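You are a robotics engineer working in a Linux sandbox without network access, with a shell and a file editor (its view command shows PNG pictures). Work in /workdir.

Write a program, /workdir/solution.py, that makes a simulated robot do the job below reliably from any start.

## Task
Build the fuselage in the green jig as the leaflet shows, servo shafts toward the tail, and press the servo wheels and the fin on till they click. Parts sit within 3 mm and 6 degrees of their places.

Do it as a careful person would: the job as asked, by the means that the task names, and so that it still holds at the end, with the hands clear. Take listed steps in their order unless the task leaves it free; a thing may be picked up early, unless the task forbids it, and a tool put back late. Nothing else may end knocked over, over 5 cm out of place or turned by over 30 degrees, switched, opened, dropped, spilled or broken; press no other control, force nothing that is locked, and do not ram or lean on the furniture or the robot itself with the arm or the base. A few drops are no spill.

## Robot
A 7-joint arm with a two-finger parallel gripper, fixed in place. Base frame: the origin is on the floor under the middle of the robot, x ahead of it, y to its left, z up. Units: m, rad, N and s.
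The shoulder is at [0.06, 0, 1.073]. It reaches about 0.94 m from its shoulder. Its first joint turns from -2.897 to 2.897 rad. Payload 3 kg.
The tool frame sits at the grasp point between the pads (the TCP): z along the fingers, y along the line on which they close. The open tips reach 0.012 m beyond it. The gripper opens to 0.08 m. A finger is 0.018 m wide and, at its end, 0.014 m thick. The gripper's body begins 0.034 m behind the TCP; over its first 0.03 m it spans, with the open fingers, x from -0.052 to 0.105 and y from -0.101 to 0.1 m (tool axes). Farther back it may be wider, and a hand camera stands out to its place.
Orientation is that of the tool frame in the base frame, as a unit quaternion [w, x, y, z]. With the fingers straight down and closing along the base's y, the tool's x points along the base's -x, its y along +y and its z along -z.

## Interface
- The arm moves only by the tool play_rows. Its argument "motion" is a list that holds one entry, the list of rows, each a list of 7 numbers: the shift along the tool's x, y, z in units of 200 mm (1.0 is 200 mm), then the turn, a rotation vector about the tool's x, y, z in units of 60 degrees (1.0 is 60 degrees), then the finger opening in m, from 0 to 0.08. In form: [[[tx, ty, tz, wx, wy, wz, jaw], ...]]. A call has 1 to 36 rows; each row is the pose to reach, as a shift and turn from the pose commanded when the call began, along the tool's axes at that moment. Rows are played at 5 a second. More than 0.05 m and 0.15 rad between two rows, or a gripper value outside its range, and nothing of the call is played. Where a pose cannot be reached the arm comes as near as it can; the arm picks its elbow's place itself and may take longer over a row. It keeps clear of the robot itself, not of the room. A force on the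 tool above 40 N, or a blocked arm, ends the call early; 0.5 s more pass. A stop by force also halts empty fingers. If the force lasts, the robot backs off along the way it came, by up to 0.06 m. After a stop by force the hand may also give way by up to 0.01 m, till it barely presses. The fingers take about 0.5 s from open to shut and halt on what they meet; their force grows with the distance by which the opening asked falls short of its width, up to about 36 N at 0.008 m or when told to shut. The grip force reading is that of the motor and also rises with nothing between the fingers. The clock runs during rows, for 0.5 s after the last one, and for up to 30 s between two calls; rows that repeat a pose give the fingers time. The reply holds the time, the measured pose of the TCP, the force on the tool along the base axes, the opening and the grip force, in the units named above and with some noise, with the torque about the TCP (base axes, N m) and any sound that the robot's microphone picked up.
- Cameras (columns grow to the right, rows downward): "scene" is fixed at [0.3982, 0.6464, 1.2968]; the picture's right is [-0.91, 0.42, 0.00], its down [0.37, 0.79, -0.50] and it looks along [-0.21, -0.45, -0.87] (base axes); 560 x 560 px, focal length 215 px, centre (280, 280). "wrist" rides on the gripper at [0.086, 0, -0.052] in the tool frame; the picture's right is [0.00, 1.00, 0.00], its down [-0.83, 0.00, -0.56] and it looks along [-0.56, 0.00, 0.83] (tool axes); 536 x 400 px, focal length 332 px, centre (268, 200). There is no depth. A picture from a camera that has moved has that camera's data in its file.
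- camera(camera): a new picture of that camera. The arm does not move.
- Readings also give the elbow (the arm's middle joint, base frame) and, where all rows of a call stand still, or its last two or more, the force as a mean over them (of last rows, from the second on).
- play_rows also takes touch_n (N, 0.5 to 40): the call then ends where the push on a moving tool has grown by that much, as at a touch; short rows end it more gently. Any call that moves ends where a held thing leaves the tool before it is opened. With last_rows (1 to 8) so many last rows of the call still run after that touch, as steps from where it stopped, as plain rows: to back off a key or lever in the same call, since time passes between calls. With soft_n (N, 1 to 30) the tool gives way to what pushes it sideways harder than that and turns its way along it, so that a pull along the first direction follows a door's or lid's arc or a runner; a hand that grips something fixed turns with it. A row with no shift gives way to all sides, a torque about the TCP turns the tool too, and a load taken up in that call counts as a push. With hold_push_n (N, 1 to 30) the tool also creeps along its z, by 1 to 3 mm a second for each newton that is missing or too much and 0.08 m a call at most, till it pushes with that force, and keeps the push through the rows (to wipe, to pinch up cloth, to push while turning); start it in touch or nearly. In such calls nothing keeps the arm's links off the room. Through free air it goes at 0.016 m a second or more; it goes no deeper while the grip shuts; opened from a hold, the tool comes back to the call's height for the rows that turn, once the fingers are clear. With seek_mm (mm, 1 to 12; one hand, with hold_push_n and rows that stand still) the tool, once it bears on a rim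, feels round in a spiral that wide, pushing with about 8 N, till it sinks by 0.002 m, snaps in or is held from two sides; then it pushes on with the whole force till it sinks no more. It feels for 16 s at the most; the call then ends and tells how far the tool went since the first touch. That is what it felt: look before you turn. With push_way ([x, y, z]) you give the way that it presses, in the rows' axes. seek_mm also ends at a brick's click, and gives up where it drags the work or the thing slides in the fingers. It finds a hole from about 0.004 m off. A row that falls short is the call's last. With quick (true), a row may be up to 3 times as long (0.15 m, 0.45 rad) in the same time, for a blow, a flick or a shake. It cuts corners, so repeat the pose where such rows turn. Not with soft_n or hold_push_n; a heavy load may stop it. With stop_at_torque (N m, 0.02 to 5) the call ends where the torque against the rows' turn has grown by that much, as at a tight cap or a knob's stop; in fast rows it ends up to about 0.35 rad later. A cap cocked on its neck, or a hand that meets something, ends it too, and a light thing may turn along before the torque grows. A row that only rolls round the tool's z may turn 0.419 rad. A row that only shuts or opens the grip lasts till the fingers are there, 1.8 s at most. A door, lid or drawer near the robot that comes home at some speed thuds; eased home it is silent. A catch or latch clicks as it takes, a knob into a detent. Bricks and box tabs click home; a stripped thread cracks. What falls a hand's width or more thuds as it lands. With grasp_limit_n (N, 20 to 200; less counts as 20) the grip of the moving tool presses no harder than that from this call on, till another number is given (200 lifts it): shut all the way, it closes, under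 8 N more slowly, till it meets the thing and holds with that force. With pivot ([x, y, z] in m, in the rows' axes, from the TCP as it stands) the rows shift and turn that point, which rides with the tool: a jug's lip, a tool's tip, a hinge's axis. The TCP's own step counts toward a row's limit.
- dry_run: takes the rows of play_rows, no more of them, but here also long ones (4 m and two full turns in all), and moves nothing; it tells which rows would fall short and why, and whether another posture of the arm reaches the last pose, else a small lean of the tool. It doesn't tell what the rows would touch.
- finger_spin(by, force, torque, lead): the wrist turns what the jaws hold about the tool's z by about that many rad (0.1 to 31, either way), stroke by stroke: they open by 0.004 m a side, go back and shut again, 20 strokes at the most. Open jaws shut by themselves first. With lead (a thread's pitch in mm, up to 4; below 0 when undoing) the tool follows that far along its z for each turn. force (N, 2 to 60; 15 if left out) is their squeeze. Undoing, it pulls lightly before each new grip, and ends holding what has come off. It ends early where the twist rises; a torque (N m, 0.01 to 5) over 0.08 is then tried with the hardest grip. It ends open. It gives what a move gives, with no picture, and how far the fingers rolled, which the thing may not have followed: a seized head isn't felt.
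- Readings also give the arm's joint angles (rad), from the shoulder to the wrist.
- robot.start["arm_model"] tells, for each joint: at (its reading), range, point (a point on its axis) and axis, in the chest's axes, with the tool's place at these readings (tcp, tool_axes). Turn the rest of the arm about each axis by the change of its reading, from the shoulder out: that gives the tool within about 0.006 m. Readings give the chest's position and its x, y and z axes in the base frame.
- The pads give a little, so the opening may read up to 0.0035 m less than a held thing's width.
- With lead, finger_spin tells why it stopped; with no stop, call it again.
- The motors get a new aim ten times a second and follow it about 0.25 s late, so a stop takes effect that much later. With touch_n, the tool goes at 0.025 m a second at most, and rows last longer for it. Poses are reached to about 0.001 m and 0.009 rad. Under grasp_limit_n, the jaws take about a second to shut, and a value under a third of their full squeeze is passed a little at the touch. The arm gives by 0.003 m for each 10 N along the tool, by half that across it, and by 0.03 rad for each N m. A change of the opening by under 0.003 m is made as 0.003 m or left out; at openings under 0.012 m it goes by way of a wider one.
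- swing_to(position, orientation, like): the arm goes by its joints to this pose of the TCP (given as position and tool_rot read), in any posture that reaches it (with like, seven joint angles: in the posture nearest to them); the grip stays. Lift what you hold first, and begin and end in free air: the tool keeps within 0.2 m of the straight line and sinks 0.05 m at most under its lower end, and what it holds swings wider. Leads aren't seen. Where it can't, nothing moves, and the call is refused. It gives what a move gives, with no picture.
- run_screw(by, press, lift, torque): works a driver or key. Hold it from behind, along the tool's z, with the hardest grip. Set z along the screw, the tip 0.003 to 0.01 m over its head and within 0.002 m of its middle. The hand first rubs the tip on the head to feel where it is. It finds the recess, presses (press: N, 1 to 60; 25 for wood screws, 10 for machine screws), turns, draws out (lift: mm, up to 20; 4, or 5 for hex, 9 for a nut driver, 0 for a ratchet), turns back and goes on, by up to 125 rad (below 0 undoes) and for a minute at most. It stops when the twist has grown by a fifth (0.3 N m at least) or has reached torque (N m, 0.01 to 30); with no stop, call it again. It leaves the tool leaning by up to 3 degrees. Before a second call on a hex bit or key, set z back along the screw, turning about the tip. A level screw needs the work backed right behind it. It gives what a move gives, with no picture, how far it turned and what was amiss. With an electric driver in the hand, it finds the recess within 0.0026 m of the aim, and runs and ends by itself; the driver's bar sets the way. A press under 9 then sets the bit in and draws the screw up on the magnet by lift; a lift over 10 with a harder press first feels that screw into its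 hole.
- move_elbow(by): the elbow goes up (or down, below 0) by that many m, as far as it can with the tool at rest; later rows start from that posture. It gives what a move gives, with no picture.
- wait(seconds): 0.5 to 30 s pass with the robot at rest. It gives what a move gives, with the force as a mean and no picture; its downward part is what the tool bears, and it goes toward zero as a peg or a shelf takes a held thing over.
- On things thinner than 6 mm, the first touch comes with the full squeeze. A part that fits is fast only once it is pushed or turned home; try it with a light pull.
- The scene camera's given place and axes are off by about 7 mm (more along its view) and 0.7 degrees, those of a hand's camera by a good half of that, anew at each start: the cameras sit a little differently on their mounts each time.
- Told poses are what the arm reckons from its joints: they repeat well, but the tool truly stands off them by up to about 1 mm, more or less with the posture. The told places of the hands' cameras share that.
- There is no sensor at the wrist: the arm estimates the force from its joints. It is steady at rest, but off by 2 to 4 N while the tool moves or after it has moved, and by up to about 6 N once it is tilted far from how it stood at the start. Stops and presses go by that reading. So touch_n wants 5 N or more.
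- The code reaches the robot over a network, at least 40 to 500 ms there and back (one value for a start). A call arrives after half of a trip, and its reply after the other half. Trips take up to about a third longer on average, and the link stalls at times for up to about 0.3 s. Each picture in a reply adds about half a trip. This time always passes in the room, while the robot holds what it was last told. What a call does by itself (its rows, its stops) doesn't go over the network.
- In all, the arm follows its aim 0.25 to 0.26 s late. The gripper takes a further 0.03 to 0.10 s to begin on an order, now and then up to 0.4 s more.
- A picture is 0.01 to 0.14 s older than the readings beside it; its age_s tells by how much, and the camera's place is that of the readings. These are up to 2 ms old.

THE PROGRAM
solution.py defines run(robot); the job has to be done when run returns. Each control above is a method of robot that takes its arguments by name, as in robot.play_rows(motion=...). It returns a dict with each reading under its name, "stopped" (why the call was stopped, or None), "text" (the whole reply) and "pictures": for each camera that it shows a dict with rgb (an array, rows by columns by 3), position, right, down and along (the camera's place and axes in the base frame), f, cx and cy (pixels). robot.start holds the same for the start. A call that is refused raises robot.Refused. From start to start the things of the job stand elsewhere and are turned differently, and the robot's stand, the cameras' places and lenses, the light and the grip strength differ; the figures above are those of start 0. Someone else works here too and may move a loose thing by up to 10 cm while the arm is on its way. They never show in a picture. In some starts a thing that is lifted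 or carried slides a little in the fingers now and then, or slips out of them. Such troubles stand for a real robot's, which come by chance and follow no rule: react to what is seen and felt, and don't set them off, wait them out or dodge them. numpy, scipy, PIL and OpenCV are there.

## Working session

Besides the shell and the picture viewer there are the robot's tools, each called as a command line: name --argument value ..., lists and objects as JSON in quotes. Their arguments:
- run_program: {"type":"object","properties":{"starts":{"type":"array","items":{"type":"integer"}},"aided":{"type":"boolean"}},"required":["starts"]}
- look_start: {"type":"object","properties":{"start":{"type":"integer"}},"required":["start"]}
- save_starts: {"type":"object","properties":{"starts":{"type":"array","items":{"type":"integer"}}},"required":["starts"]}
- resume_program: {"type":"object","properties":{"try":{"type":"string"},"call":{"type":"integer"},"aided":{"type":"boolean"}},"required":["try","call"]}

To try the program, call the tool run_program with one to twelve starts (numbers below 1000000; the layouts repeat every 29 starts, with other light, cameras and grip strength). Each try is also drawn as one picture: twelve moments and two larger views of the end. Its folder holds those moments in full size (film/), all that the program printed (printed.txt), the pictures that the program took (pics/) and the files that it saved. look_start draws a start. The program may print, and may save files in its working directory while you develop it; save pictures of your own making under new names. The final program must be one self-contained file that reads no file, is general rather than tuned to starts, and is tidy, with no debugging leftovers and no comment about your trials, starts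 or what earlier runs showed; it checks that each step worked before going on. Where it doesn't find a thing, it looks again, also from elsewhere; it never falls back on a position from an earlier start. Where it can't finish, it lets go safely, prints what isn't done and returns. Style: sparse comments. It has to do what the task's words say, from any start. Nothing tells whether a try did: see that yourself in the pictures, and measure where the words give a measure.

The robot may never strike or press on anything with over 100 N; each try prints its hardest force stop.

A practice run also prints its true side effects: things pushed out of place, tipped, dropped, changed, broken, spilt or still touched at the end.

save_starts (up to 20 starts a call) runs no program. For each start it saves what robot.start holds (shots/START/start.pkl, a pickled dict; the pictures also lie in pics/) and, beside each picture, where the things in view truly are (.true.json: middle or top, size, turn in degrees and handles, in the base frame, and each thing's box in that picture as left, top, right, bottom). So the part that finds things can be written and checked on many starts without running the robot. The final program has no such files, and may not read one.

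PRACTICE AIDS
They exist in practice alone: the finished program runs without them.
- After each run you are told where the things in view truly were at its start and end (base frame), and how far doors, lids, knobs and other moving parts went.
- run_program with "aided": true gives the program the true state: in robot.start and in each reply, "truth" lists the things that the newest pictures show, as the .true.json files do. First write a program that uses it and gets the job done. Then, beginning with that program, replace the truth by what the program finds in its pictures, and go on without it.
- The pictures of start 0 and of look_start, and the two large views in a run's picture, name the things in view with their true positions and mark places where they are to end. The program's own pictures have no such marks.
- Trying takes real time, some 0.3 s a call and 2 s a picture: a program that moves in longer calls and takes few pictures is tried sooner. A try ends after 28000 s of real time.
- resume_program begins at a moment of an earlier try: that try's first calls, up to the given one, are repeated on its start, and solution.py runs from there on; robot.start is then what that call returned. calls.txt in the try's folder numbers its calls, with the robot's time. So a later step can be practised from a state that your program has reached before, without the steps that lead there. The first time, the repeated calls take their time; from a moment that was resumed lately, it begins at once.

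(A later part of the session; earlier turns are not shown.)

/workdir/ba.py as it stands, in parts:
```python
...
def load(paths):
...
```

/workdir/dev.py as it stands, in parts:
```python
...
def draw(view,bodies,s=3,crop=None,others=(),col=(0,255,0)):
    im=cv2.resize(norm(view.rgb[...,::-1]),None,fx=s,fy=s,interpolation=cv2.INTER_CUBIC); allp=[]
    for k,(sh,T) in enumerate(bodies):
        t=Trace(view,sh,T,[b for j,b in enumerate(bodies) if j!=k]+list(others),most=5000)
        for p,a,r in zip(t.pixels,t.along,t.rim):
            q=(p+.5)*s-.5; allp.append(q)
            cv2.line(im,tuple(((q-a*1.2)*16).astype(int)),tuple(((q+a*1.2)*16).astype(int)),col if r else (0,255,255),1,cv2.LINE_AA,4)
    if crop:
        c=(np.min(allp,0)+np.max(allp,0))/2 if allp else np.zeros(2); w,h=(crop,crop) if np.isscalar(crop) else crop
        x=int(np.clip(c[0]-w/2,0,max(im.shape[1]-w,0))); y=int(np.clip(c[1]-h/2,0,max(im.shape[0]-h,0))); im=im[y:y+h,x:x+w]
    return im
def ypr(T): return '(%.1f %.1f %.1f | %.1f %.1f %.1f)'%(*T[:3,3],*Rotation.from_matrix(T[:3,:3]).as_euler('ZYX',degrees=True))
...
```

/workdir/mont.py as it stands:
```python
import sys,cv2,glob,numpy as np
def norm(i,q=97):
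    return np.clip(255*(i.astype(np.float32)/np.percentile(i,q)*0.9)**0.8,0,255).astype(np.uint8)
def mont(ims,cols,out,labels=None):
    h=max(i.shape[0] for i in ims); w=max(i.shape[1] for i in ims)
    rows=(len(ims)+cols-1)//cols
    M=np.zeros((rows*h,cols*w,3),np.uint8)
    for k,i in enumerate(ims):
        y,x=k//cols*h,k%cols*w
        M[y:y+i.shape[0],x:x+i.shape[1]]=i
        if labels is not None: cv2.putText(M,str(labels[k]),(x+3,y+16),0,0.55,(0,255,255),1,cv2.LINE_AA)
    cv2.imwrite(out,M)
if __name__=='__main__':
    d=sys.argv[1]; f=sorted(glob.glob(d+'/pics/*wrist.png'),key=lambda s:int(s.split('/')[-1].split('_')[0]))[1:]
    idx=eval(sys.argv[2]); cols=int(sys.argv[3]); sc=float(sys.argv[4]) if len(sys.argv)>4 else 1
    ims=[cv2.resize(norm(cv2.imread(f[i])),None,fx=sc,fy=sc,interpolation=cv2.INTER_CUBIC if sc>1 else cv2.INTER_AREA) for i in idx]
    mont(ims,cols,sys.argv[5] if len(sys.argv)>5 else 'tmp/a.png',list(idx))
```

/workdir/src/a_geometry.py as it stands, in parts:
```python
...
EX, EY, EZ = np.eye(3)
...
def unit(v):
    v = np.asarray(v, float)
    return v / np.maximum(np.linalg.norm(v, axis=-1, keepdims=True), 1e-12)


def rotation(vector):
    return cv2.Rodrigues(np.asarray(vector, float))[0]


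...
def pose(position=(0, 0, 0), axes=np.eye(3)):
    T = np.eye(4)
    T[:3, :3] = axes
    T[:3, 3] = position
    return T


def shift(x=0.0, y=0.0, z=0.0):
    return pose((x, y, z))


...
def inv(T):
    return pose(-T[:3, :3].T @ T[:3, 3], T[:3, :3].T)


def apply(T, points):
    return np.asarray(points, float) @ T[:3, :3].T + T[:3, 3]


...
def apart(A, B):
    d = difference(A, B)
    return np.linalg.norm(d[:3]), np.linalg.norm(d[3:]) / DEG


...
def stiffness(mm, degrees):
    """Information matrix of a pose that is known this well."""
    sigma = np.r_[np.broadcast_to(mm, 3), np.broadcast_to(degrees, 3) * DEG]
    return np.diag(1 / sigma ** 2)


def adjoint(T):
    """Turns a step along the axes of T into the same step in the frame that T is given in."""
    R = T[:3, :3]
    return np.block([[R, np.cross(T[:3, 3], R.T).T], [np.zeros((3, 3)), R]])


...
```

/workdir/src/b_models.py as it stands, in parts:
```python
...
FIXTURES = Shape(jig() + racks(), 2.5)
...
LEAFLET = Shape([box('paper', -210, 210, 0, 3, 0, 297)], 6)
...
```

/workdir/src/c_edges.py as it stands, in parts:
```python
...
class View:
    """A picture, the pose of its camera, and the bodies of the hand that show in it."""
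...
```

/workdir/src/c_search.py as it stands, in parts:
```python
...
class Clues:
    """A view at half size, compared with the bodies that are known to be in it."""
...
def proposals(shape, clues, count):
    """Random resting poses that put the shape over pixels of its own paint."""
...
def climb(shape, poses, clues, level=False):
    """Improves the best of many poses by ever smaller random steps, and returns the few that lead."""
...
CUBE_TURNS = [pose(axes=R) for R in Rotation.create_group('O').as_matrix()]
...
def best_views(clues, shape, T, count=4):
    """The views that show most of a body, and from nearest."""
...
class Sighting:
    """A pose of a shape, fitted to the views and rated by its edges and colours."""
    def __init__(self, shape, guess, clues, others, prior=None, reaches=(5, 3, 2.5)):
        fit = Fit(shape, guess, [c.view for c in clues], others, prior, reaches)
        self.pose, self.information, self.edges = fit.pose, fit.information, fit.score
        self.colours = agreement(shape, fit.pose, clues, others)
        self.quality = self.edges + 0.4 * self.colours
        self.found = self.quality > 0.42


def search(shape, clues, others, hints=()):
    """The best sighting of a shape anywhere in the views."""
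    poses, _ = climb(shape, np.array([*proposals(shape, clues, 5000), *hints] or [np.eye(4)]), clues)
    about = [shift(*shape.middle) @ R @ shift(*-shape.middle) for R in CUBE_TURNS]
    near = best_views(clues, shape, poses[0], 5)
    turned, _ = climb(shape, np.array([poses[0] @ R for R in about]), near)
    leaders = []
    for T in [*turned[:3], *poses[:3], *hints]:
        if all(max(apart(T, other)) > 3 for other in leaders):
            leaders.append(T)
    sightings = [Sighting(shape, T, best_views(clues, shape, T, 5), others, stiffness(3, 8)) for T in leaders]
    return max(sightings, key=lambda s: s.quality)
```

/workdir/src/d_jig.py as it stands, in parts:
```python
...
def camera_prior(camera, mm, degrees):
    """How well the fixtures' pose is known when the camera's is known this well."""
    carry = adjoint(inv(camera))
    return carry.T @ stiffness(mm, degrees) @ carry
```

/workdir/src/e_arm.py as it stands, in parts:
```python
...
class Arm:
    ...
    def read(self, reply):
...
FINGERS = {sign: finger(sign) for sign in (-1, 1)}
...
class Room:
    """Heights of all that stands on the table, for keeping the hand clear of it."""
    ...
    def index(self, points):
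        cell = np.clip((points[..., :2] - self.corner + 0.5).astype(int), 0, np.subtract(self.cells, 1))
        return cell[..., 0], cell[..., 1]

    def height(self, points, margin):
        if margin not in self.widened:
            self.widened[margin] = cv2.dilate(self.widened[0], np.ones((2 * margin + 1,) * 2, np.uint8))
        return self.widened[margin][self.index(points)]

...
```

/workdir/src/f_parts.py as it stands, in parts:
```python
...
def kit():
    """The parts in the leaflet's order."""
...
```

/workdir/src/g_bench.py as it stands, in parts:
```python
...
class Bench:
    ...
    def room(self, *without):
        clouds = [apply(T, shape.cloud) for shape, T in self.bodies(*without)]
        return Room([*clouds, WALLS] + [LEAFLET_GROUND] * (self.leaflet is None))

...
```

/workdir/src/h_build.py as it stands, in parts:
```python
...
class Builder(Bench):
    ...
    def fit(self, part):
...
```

run_program --starts '[2,13]' --aided true

```text
start 2: the program ran to its end; ended at 135 s after 73 calls; force stops 0; side effects: none; picture: runs/011_start2/film.png
truly, at the start (base frame, m): forked former middle [0.362, 0.641, 0.781], turned 45.0 degrees; firewall middle [0.442, 0.562, 0.772], turned 45.0 degrees; low former middle [0.521, 0.483, 0.768], turned 45.0 degrees; window former middle [0.6, 0.404, 0.781], turned 45.0 degrees; nose hatch middle [0.724, 0.32, 0.754], turned 129.0 degrees; wing dowel middle [0.504, 0.182, 0.759], turned 45.0 degrees; wing dowel middle [0.532, 0.21, 0.759], turned 45.0 degrees; fuselage side middle [0.243, 0.332, 0.779], turned -45.0 degrees; fuselage side middle [0.294, 0.376, 0.777], turned -42.0 degrees; tail boom middle [0.558, 0.529, 0.754], turned -39.0 degrees; tailplane middle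 [0.458, 0.136, 0.754], turned 45.0 degrees; micro servo middle [0.428, 0.264, 0.756], turned 65.0 degrees; micro servo middle [0.712, 0.24, 0.756], turned 137.0 degrees; small battery middle [0.711, 0.11, 0.76], turned -52.0 degrees; receiver middle [0.833, 0.404, 0.761], turned -90.0 degrees; servo plate middle [0.501, 0.088, 0.757], turned -23.0 degrees
truly, at the end (base frame, m): forked former middle [0.362, 0.641, 0.781], turned 45.0 degrees; firewall middle [0.442, 0.562, 0.772], turned 45.0 degrees; low former middle [0.521, 0.483, 0.768], turned 45.0 degrees; window former middle [0.6, 0.404, 0.781], turned 45.0 degrees; nose hatch middle [0.724, 0.32, 0.754], turned 129.0 degrees; wing dowel middle [0.504, 0.182, 0.759], turned 45.0 degrees; wing dowel middle [0.532, 0.21, 0.759], turned 45.0 degrees; fuselage side middle [0.243, 0.332, 0.779], turned -45.0 degrees; fuselage side middle [0.294, 0.376, 0.777], turned -42.0 degrees; tail boom middle [0.558, 0.529, 0.754], turned -39.0 degrees; tailplane middle [0.458, 0.136, 0.754], turned 45.0 degrees; micro servo middle [0.428, 0.264, 0.756], turned 65.0 degrees; micro servo middle [0.712, 0.24, 0.756], turned 137.0 degrees; small battery middle [0.33, 0.525, 0.775], turned -45.0 degrees; receiver middle [0.833, 0.404, 0.761], turned -90.0 degrees; servo plate middle [0.501, 0.088, 0.757], turned -23.0 degrees

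start 13: the program crashed; ended at 75 s after 48 calls; force stops 0; side effects: none; picture: runs/011_start13/film.png
truly, at the start (base frame, m): forked former middle [0.66, 0.297, 0.781], turned 0.0 degrees; firewall middle [0.66, 0.185, 0.772], turned 0.0 degrees; low former middle [0.66, 0.073, 0.768], turned 0.0 degrees; window former middle [0.66, -0.039, 0.781], turned 0.0 degrees; nose hatch middle [0.734, -0.188, 0.754], turned -59.0 degrees; wing dowel middle [0.435, -0.128, 0.759], turned 0.0 degrees; wing dowel middle [0.474, -0.128, 0.759], turned 0.0 degrees; fuselage side middle [0.357, 0.165, 0.779], turned -90.0 degrees; fuselage side middle [0.395, 0.164, 0.779], turned -95.0 degrees; tail boom middle [0.524, 0.26, 0.771], turned 75.0 degrees; tailplane middle [0.365, -0.111, 0.754], turned 1.0 degrees; micro servo middle [0.352, -0.263, 0.756], turned 30.0 degrees; micro servo middle [0.436, -0.213, 0.756], turned 171.0 degrees; small battery middle [0.699, -0.039, 0.756], turned 71.0 degrees; receiver middle [0.457, -0.399, 0.761], turned -108.0 degrees; servo plate middle [0.584, -0.26, 0.745], turned 4.0 degrees
truly, at the end (base frame, m): forked former middle [0.66, 0.297, 0.781], turned 0.0 degrees; firewall middle [0.66, 0.185, 0.772], turned 0.0 degrees; low former middle [0.66, 0.073, 0.768], turned 0.0 degrees; window former middle [0.66, -0.039, 0.781], turned 0.0 degrees; nose hatch middle [0.734, -0.188, 0.754], turned -59.0 degrees; wing dowel middle [0.435, -0.128, 0.759], turned 0.0 degrees; wing dowel middle [0.474, -0.128, 0.759], turned 0.0 degrees; fuselage side middle [0.357, 0.165, 0.779], turned -90.0 degrees; fuselage side middle [0.395, 0.164, 0.779], turned -95.0 degrees; tail boom middle [0.524, 0.26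, 0.771], turned 75.0 degrees; tailplane middle [0.365, -0.111, 0.754], turned 1.0 degrees; micro servo middle [0.352, -0.263, 0.756], turned 30.0 degrees; micro servo middle [0.436, -0.213, 0.756], turned 171.0 degrees; small battery middle [0.699, -0.039, 0.756], turned 71.0 degrees; receiver middle [0.457, -0.399, 0.761], turned -108.0 degrees; servo plate middle [0.584, -0.26, 0.745], turned 4.0 degrees
Traceback (most recent call last):
  File "solution.py", line 1529, in run
    builder.build()
    ~~~~~~~~~~~~~^^
  File "solution.py", line 1522, in build
    self.fit(part)
    ~~~~~~~~^^^^^^
  File "solution.py", line 1511, in fit
    self.pick(part, plan, views)
    ~~~~~~~~~^^^^^^^^^^^^^^^^^^^
  File "solution.py", line 1414, in pick
    raise Trouble(f'the {part.name} has moved')
<run_path>.Trouble: the battery has moved
```

```bash
cd /workdir && grep -v drift runs/011_start2/log.txt; grep drift runs/011_start2/log.txt | tail -8;  grep -v drift runs/011_start13/log.txt | tail -8
cat >> dev.py <<'E'
def notes(run):
    out=[]
    with open(f'/workdir/runs/{run}/notes.pkl','rb') as f:
        while True:
            try: out.append(pickle.load(f))
            except EOFError: return out
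def note_views(n):
    return [View(dict(rgb=cv2.imdecode(b,1),f=f,cx=c[0]+.5,cy=c[1]+.5),cam,list(zip((FINGERS[-1],FINGERS[1]),H))) for b,f,c,cam,H in n['views']]
_K=[]
def KIT():
    if not _K: _K.extend(kit())
    return _K
def note_bodies(n,*without): return [(FIXTURES,np.eye(4))]+[(LEAFLET,n['leaflet'])]+[(p.shape,T) for i,(p,T) in enumerate(zip(KIT(),n['poses'])) if T is not None and i not in without]
E
cat > show.py <<'E'
"""show.py run 'python filter on n (c=call, l=label, p=part index)' [cols] [scale] [crop] [all]"""
exec(open('/workdir/dev.py').read())
a=sys.argv; ims=[];lab=[]
cols=int(a[3]) if len(a)>3 else 4; s=float(a[4]) if len(a)>4 else 1.5; cr=int(a[5]) if len(a)>5 else 400; mode=a[6] if len(a)>6 else ''
for run in a[1].split(','):
  for n in notes(run):
    if not eval(a[2],dict(c=n['call'],l=n['label'],p=n['part'])): continue
    i=n['part']; b=[(KIT()[i].shape,n['poses'][i])] if n['poses'][i] is not None else []
    for v in note_views(n):
        if mode=='all': im=draw(v,note_bodies(n),s,None)
        elif mode=='raw': im=draw(v,b,s,cr or None,note_bodies(n,i),None)
        else: im=draw(v,b,s,cr or None,note_bodies(n,i))
        ims.append(im); lab.append('%s %d %s'%(run.split('start')[-1],n['call'],n['label']))
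mont(ims,cols,'/workdir/tmp/a.png',lab); print(len(ims))
E
sed -i 's/q=(p+.5)\*s-.5; allp.append(q)/q=(p+.5)*s-.5; allp.append(q)\n            if col is None: continue/' dev.py
python3 show.py 011_start2,011_start13 True 4 1.5 400
```

```text
36 calibrated 0.67 [-2.3 -1.8 -2.8|-0.0 0.4 -0.0]
36 find firewall (97.1 103.5 4.1|89.8 1.8 -0.3) 0.60 0.45
36 find window former (321.0 105.0 3.9|90.0 0.0 -0.0) 0.70 0.68
36 find forked former (-15.2 105.2 3.3|90.1 0.0 -0.2) 0.67 0.69
36 find low former (209.0 105.1 3.5|90.0 0.2 0.1) 0.63 0.68
36 find dowel (409.5 -80.8 20.3|89.6 8.7 -0.9) 0.74 0.68
36 find dowel (409.1 -120.7 20.0|89.5 13.1 -1.5) 0.69 0.63
36 find tailplane (410.2 -185.0 14.3|90.0 -0.3 -0.2) 0.65 0.27
36 find fin (599.9 114.9 4.3|-0.2 0.1 -0.0) 0.70 0.50
36 find hatch (468.2 132.9 6.0|173.7 -0.3 1.2) 0.63 0.46
36 find battery (607.6 -24.6 20.1|-7.1 -1.2 0.2) 0.64 0.69
36 find servo (298.5 -116.2 16.1|110.0 0.7 0.3) 0.61 0.50
36 find servo (516.1 68.0 16.0|-177.9 0.2 -0.7) 0.53 0.55
36 find side (124.3 -131.3 4.1|2.5 -0.0 0.0) 0.73 0.77
36 find side (118.6 -198.2 6.3|-0.1 -0.1 0.1) 0.68 0.64
36 find boom (202.7 164.4 7.1|6.0 0.8 0.1) 0.72 0.80
36 find servo plate (474.0 -189.0 17.5|-158.4 -0.0 179.8) 0.71 0.76
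36 find receiver (485.8 270.3 21.0|134.1 -0.7 178.8) 0.67 0.70
36 find servo wheel (580.7 -131.8 3.7|-108.4 1.0 0.1) 0.91 0.91
36 find servo wheel (570.6 -65.6 3.8|-120.2 2.1 0.1) 0.89 0.87
37 ===== 0 battery clock 63.40 cpu 16.26 real 39.59
43 find battery (607.7 -24.2 19.5|-6.5 -0.1 0.2) 0.65 0.70
43 plan (0.0 0.0 9.0|0.0 0.0 180.0) 22.00 (36.00 36.00) 0.27
48 pre-grasp 0.65 0.66 [-0.6 -0.3 -0.1|-0.2 0.8 0.1]
52 gripped 21.60 22.00 [0.9, -1.5, 0.2] [-0.3 0.3 -0.5|0.2 0.1 0.1]
58 in hand 0.72 34.50 [-0.3 -0.1 0.0|-0.1 0.6 -0.1]
61 in hand 0.14 34.50 [0.2 -0.6 0.1|-0.2 0.3 -0.4]
63 !! play_rows stopped in row 5: the force on the tool changed by as much as was asked; the commanded pose now lies on the row's line, as far along as the tool got []
63 pushed 14.12 [1.0, -0.4, 1.6] stopped in row 5: the force on the tool changed by as much as was asked; the commanded pose now lies on the row's line, as far along as the tool got [-0.1 -0.3 -14.1|-0.3 0.4 0.2]
63 clock: 104.7 / position: [0.3312, 0.5245, 0.7981] / tool_rot: [-0.003, 0.922, -0.388, -0.005] / wrist_force: [1.0, -0.4, 1.6] / moment: [-0.08, 0.02, 0.14] / width: 0.0209 / grasp_force: 38.3 / joint angles: [1.049, 0.562, 0.042, 2.058, -0.024, 0.517, -1.241] / elbow: [0.176, 0.2081, 1.2961] / joints allow a turn about the tool's z of: [4.014, -2.967] / chest position: [0.0001, -0.0, 1.073] / chest axes: [[1.0, 0.0, 0.0], [0.0, 1.0, 0.0], [0.0, 0.0, 1.0]] / stopped in row 5: the force on the tool changed by as much as was asked; the commanded pose now lies on the row's line, as far along as the tool got
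64 sought 14.42 clock: 122.0 / position: [0.3308, 0.5255, 0.7984] / tool_rot: [-0.005, 0.926, -0.376, -0.012] / wrist_force: [1.7, -0.6, 7.1] / mean force: [-0.27, 0.17, 6.65] / moment: [-0.04, 0.22, 0.17] / width: 0.0209 / grasp_force: 38.0 / joint angles: [1.0, 0.567, 0.089, 2.054, -0.045, 0.517, -1.257] / elbow: [0.183, 0.205, 1.2959] / joints allow a turn about the tool's z of: [4.014, -2.967] / the tool went since the first touch: [-0.0004, 0.0007, 0.0] / chest position: [0.0, -0.0001, 1.073] / chest axes: [[1.0, 0.0, 0.0001], [0.0, 1.0, 0.0001], [-0.0001, -0.0001, 1.0]] [-1.1 -0.7 -14.4|-0.4 -0.4 -1.2]
65 eased 7.10 [0.4, 1.0, 4.3]
73 check battery 0.41 0.18 [-0.2 0.8 15.8|-2.2 0.7 0.9]
36 drift [-0.0 0.1 0.1|0.0 0.0 -0.1] 0.70 859.92
40 drift [0.3 -0.4 -0.1|-0.0 -0.1 0.0] 0.66 495.51
43 drift [0.3 -0.0 0.1|0.0 -0.0 -0.1] 0.75 507.63
48 drift [-0.1 -0.0 -0.0|-0.0 0.0 0.0] 0.67 440.22
58 drift [-0.1 -0.1 0.0|0.0 0.0 -0.0] 0.71 438.96
61 drift [-0.1 -0.3 -0.2|0.0 -0.0 0.0] 0.70 722.29
69 drift [-0.4 -0.4 -0.2|-0.0 0.0 0.1] 0.72 437.90
73 drift [-0.0 -0.2 0.2|-0.1 -0.0 0.0] 0.70 595.69
36 find servo plate (541.5 28.7 6.1|-86.2 -0.7 -178.6) 0.50 0.48
36 find receiver (681.1 -97.8 21.4|161.4 0.6 178.8) 0.49 0.56
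36 find servo wheel (631.1 -65.9 4.0|151.3 2.0 -4.6) 0.85 0.93
36 find servo wheel (620.6 -21.3 4.0|74.8 -4.8 -2.2) 0.83 0.92
37 ===== 0 battery clock 60.40 cpu 17.22 real 39.21
43 find battery (321.7 148.8 13.7|-18.9 1.1 15.9) 0.37 0.49
43 plan (0.0 3.1 8.5|-90.0 -20.0 180.0) 62.00 (76.00 76.00) 0.85
48 pre-grasp 0.31 -0.30 [0.7 0.1 0.0|0.2 -0.2 0.5]
10
```

View /workdir/tmp/a.png

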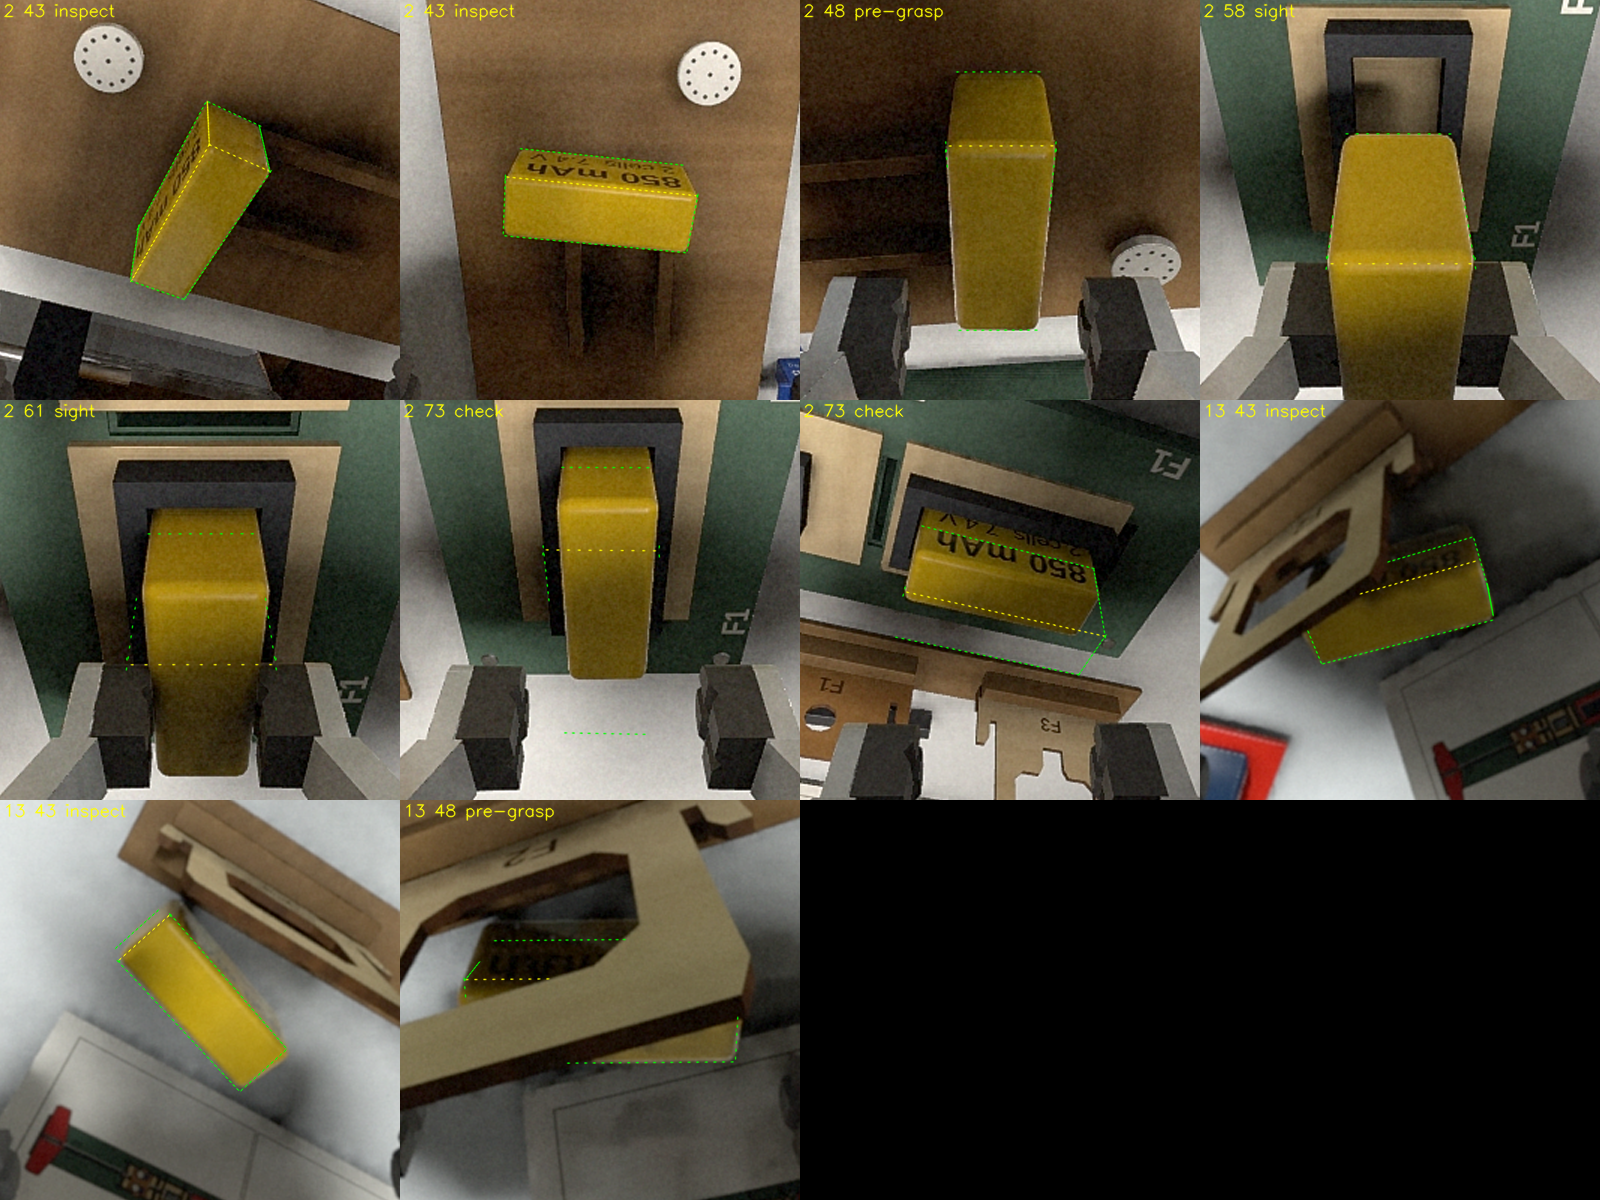

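```bash
cd /workdir && python3 - <<'E'
p='/workdir/src/c_search.py'; s=open(p).read()
i=s.index('def search(')
s=s[:i]+'''def tool_prior(hold, mm, degrees):
    """How well a body's pose is known, given in the axes of the frame that holds it."""
    carry = adjoint(hold)
    return carry.T @ stiffness(mm, degrees) @ carry


def levelled(shape, T):
    """The pose turned about the shape's middle so that it lies on its nearest face."""
    k = np.abs(T[2, :3]).argmax()
    up = T[:3, k] * np.sign(T[2, k])
    middle = apply(T, shape.middle)
    return pose(middle, rotation(unit(np.cross(up, EZ)) * math.acos(min(up[2], 1)))) @ shift(*-middle) @ T


def rested(shape, T, room):
    """The pose lying flat on what is under it, or None where that is not level ground."""
    T = levelled(shape, T)
    points = apply(T, shape.cloud)
    bottom = points[:, 2].min()
    ground = room.height(points[points[:, 2] < bottom + 0.5], 2)
    level = np.median(ground)
    return shift(z=level - bottom) @ T if abs(level - bottom) < 9 and (np.abs(ground - level) < 0.3).mean() > 0.55 else None


def settle(shape, guesses, clues, others, room):
    """The best sighting near one of the guesses. Lying flat and being upright count in its favour."""
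    sightings = []
    for guess in guesses:
        near = best_views(clues, shape, guess, 5)
        free = Sighting(shape, guess, near, others, stiffness(3, 8))
        lowest = apply(free.pose, shape.corners)[:, 2].min()
        free.rank = free.quality + 0.03 * min(lowest + 1.5, 0)
        sightings.append(free)
        flat = rested(shape, free.pose, room) if (shape.high - shape.low).max() < 90 else None
        if flat is not None:
            prior = tool_prior(pose(axes=flat[:3, :3]), (3, 3, 0.12), (0.25, 0.25, 8))
            sightings.append(Sighting(shape, flat, near, others, prior, (8, 4, 2.5)))
            sightings[-1].rank = sightings[-1].quality + 0.07
    return max(sightings, key=lambda s: s.rank + 0.03 * s.pose[2, 2])


def search(shape, clues, others, room, hints=()):
    """The best sighting of a shape anywhere in the views."""
    poses, _ = climb(shape, np.array([*proposals(shape, clues, 5000), *hints] or [np.eye(4)]), clues)
    about = [shift(*shape.middle) @ R @ shift(*-shape.middle) for R in CUBE_TURNS]
    near = best_views(clues, shape, poses[0], 5)
    turned = np.array([poses[0] @ R for R in about])
    upright, _ = climb(shape, turned[turned[:, 2, 2] > 0.5], near)
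    turned, _ = climb(shape, turned, near)
    leaders = []
    for T in [*hints, *turned[:3], upright[0], *poses[:3]]:
        if all(max(apart(T, other)) > 3 for other in leaders):
            leaders.append(T)
    return settle(shape, leaders, clues, others, room)
'''
s=s.replace('''        self.pose, self.information, self.edges = fit.pose, fit.information, fit.score
''','''        self.pose, self.prior, self.edges = fit.pose, prior, fit.score
''')
s=s.replace('''        self.quality = self.edges + 0.4 * self.colours
''','''        self.quality = self.rank = self.edges + 0.4 * self.colours
''')
open(p,'w').write(s)
p='/workdir/src/d_jig.py'; s=open(p).read()
s=s.replace('''    carry = adjoint(inv(camera))
    return carry.T @ stiffness(mm, degrees) @ carry
''','''    return tool_prior(inv(camera), mm, degrees)
''')
open(p,'w').write(s)
E
cat > tmp/t8.py <<'E'
exec(open('/workdir/dev.py').read())
n=[n for n in notes('011_start13') if n['label']=='inspect'][0]
V=note_views(n); B=note_bodies(n,0); C=[Clues(v,B[1:]) for v in V]; room=Room([apply(T,s.cloud) for s,T in B])
sh=KIT()[0].shape
t=time.time(); s=search(sh,C,B,room,[n['poses'][0]]); print(time.time()-t,ypr(s.pose),s.edges,s.colours)
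mont([draw(v,[(sh,s.pose)],3,500,B) for v in V],2,'tmp/a.png')
E
python3 tmp/t8.py; grep "find batt" runs/011_start13/log.txt
```

```text
0.4280078411102295 (319.9 144.2 16.0 | -19.3 0.1 0.3) 0.3543770107688954 0.34316967207670496
36 find battery (320.5 144.5 15.2|160.4 0.2 176.4) 0.53 0.39
43 find battery (321.7 148.8 13.7|-18.9 1.1 15.9) 0.37 0.49
```

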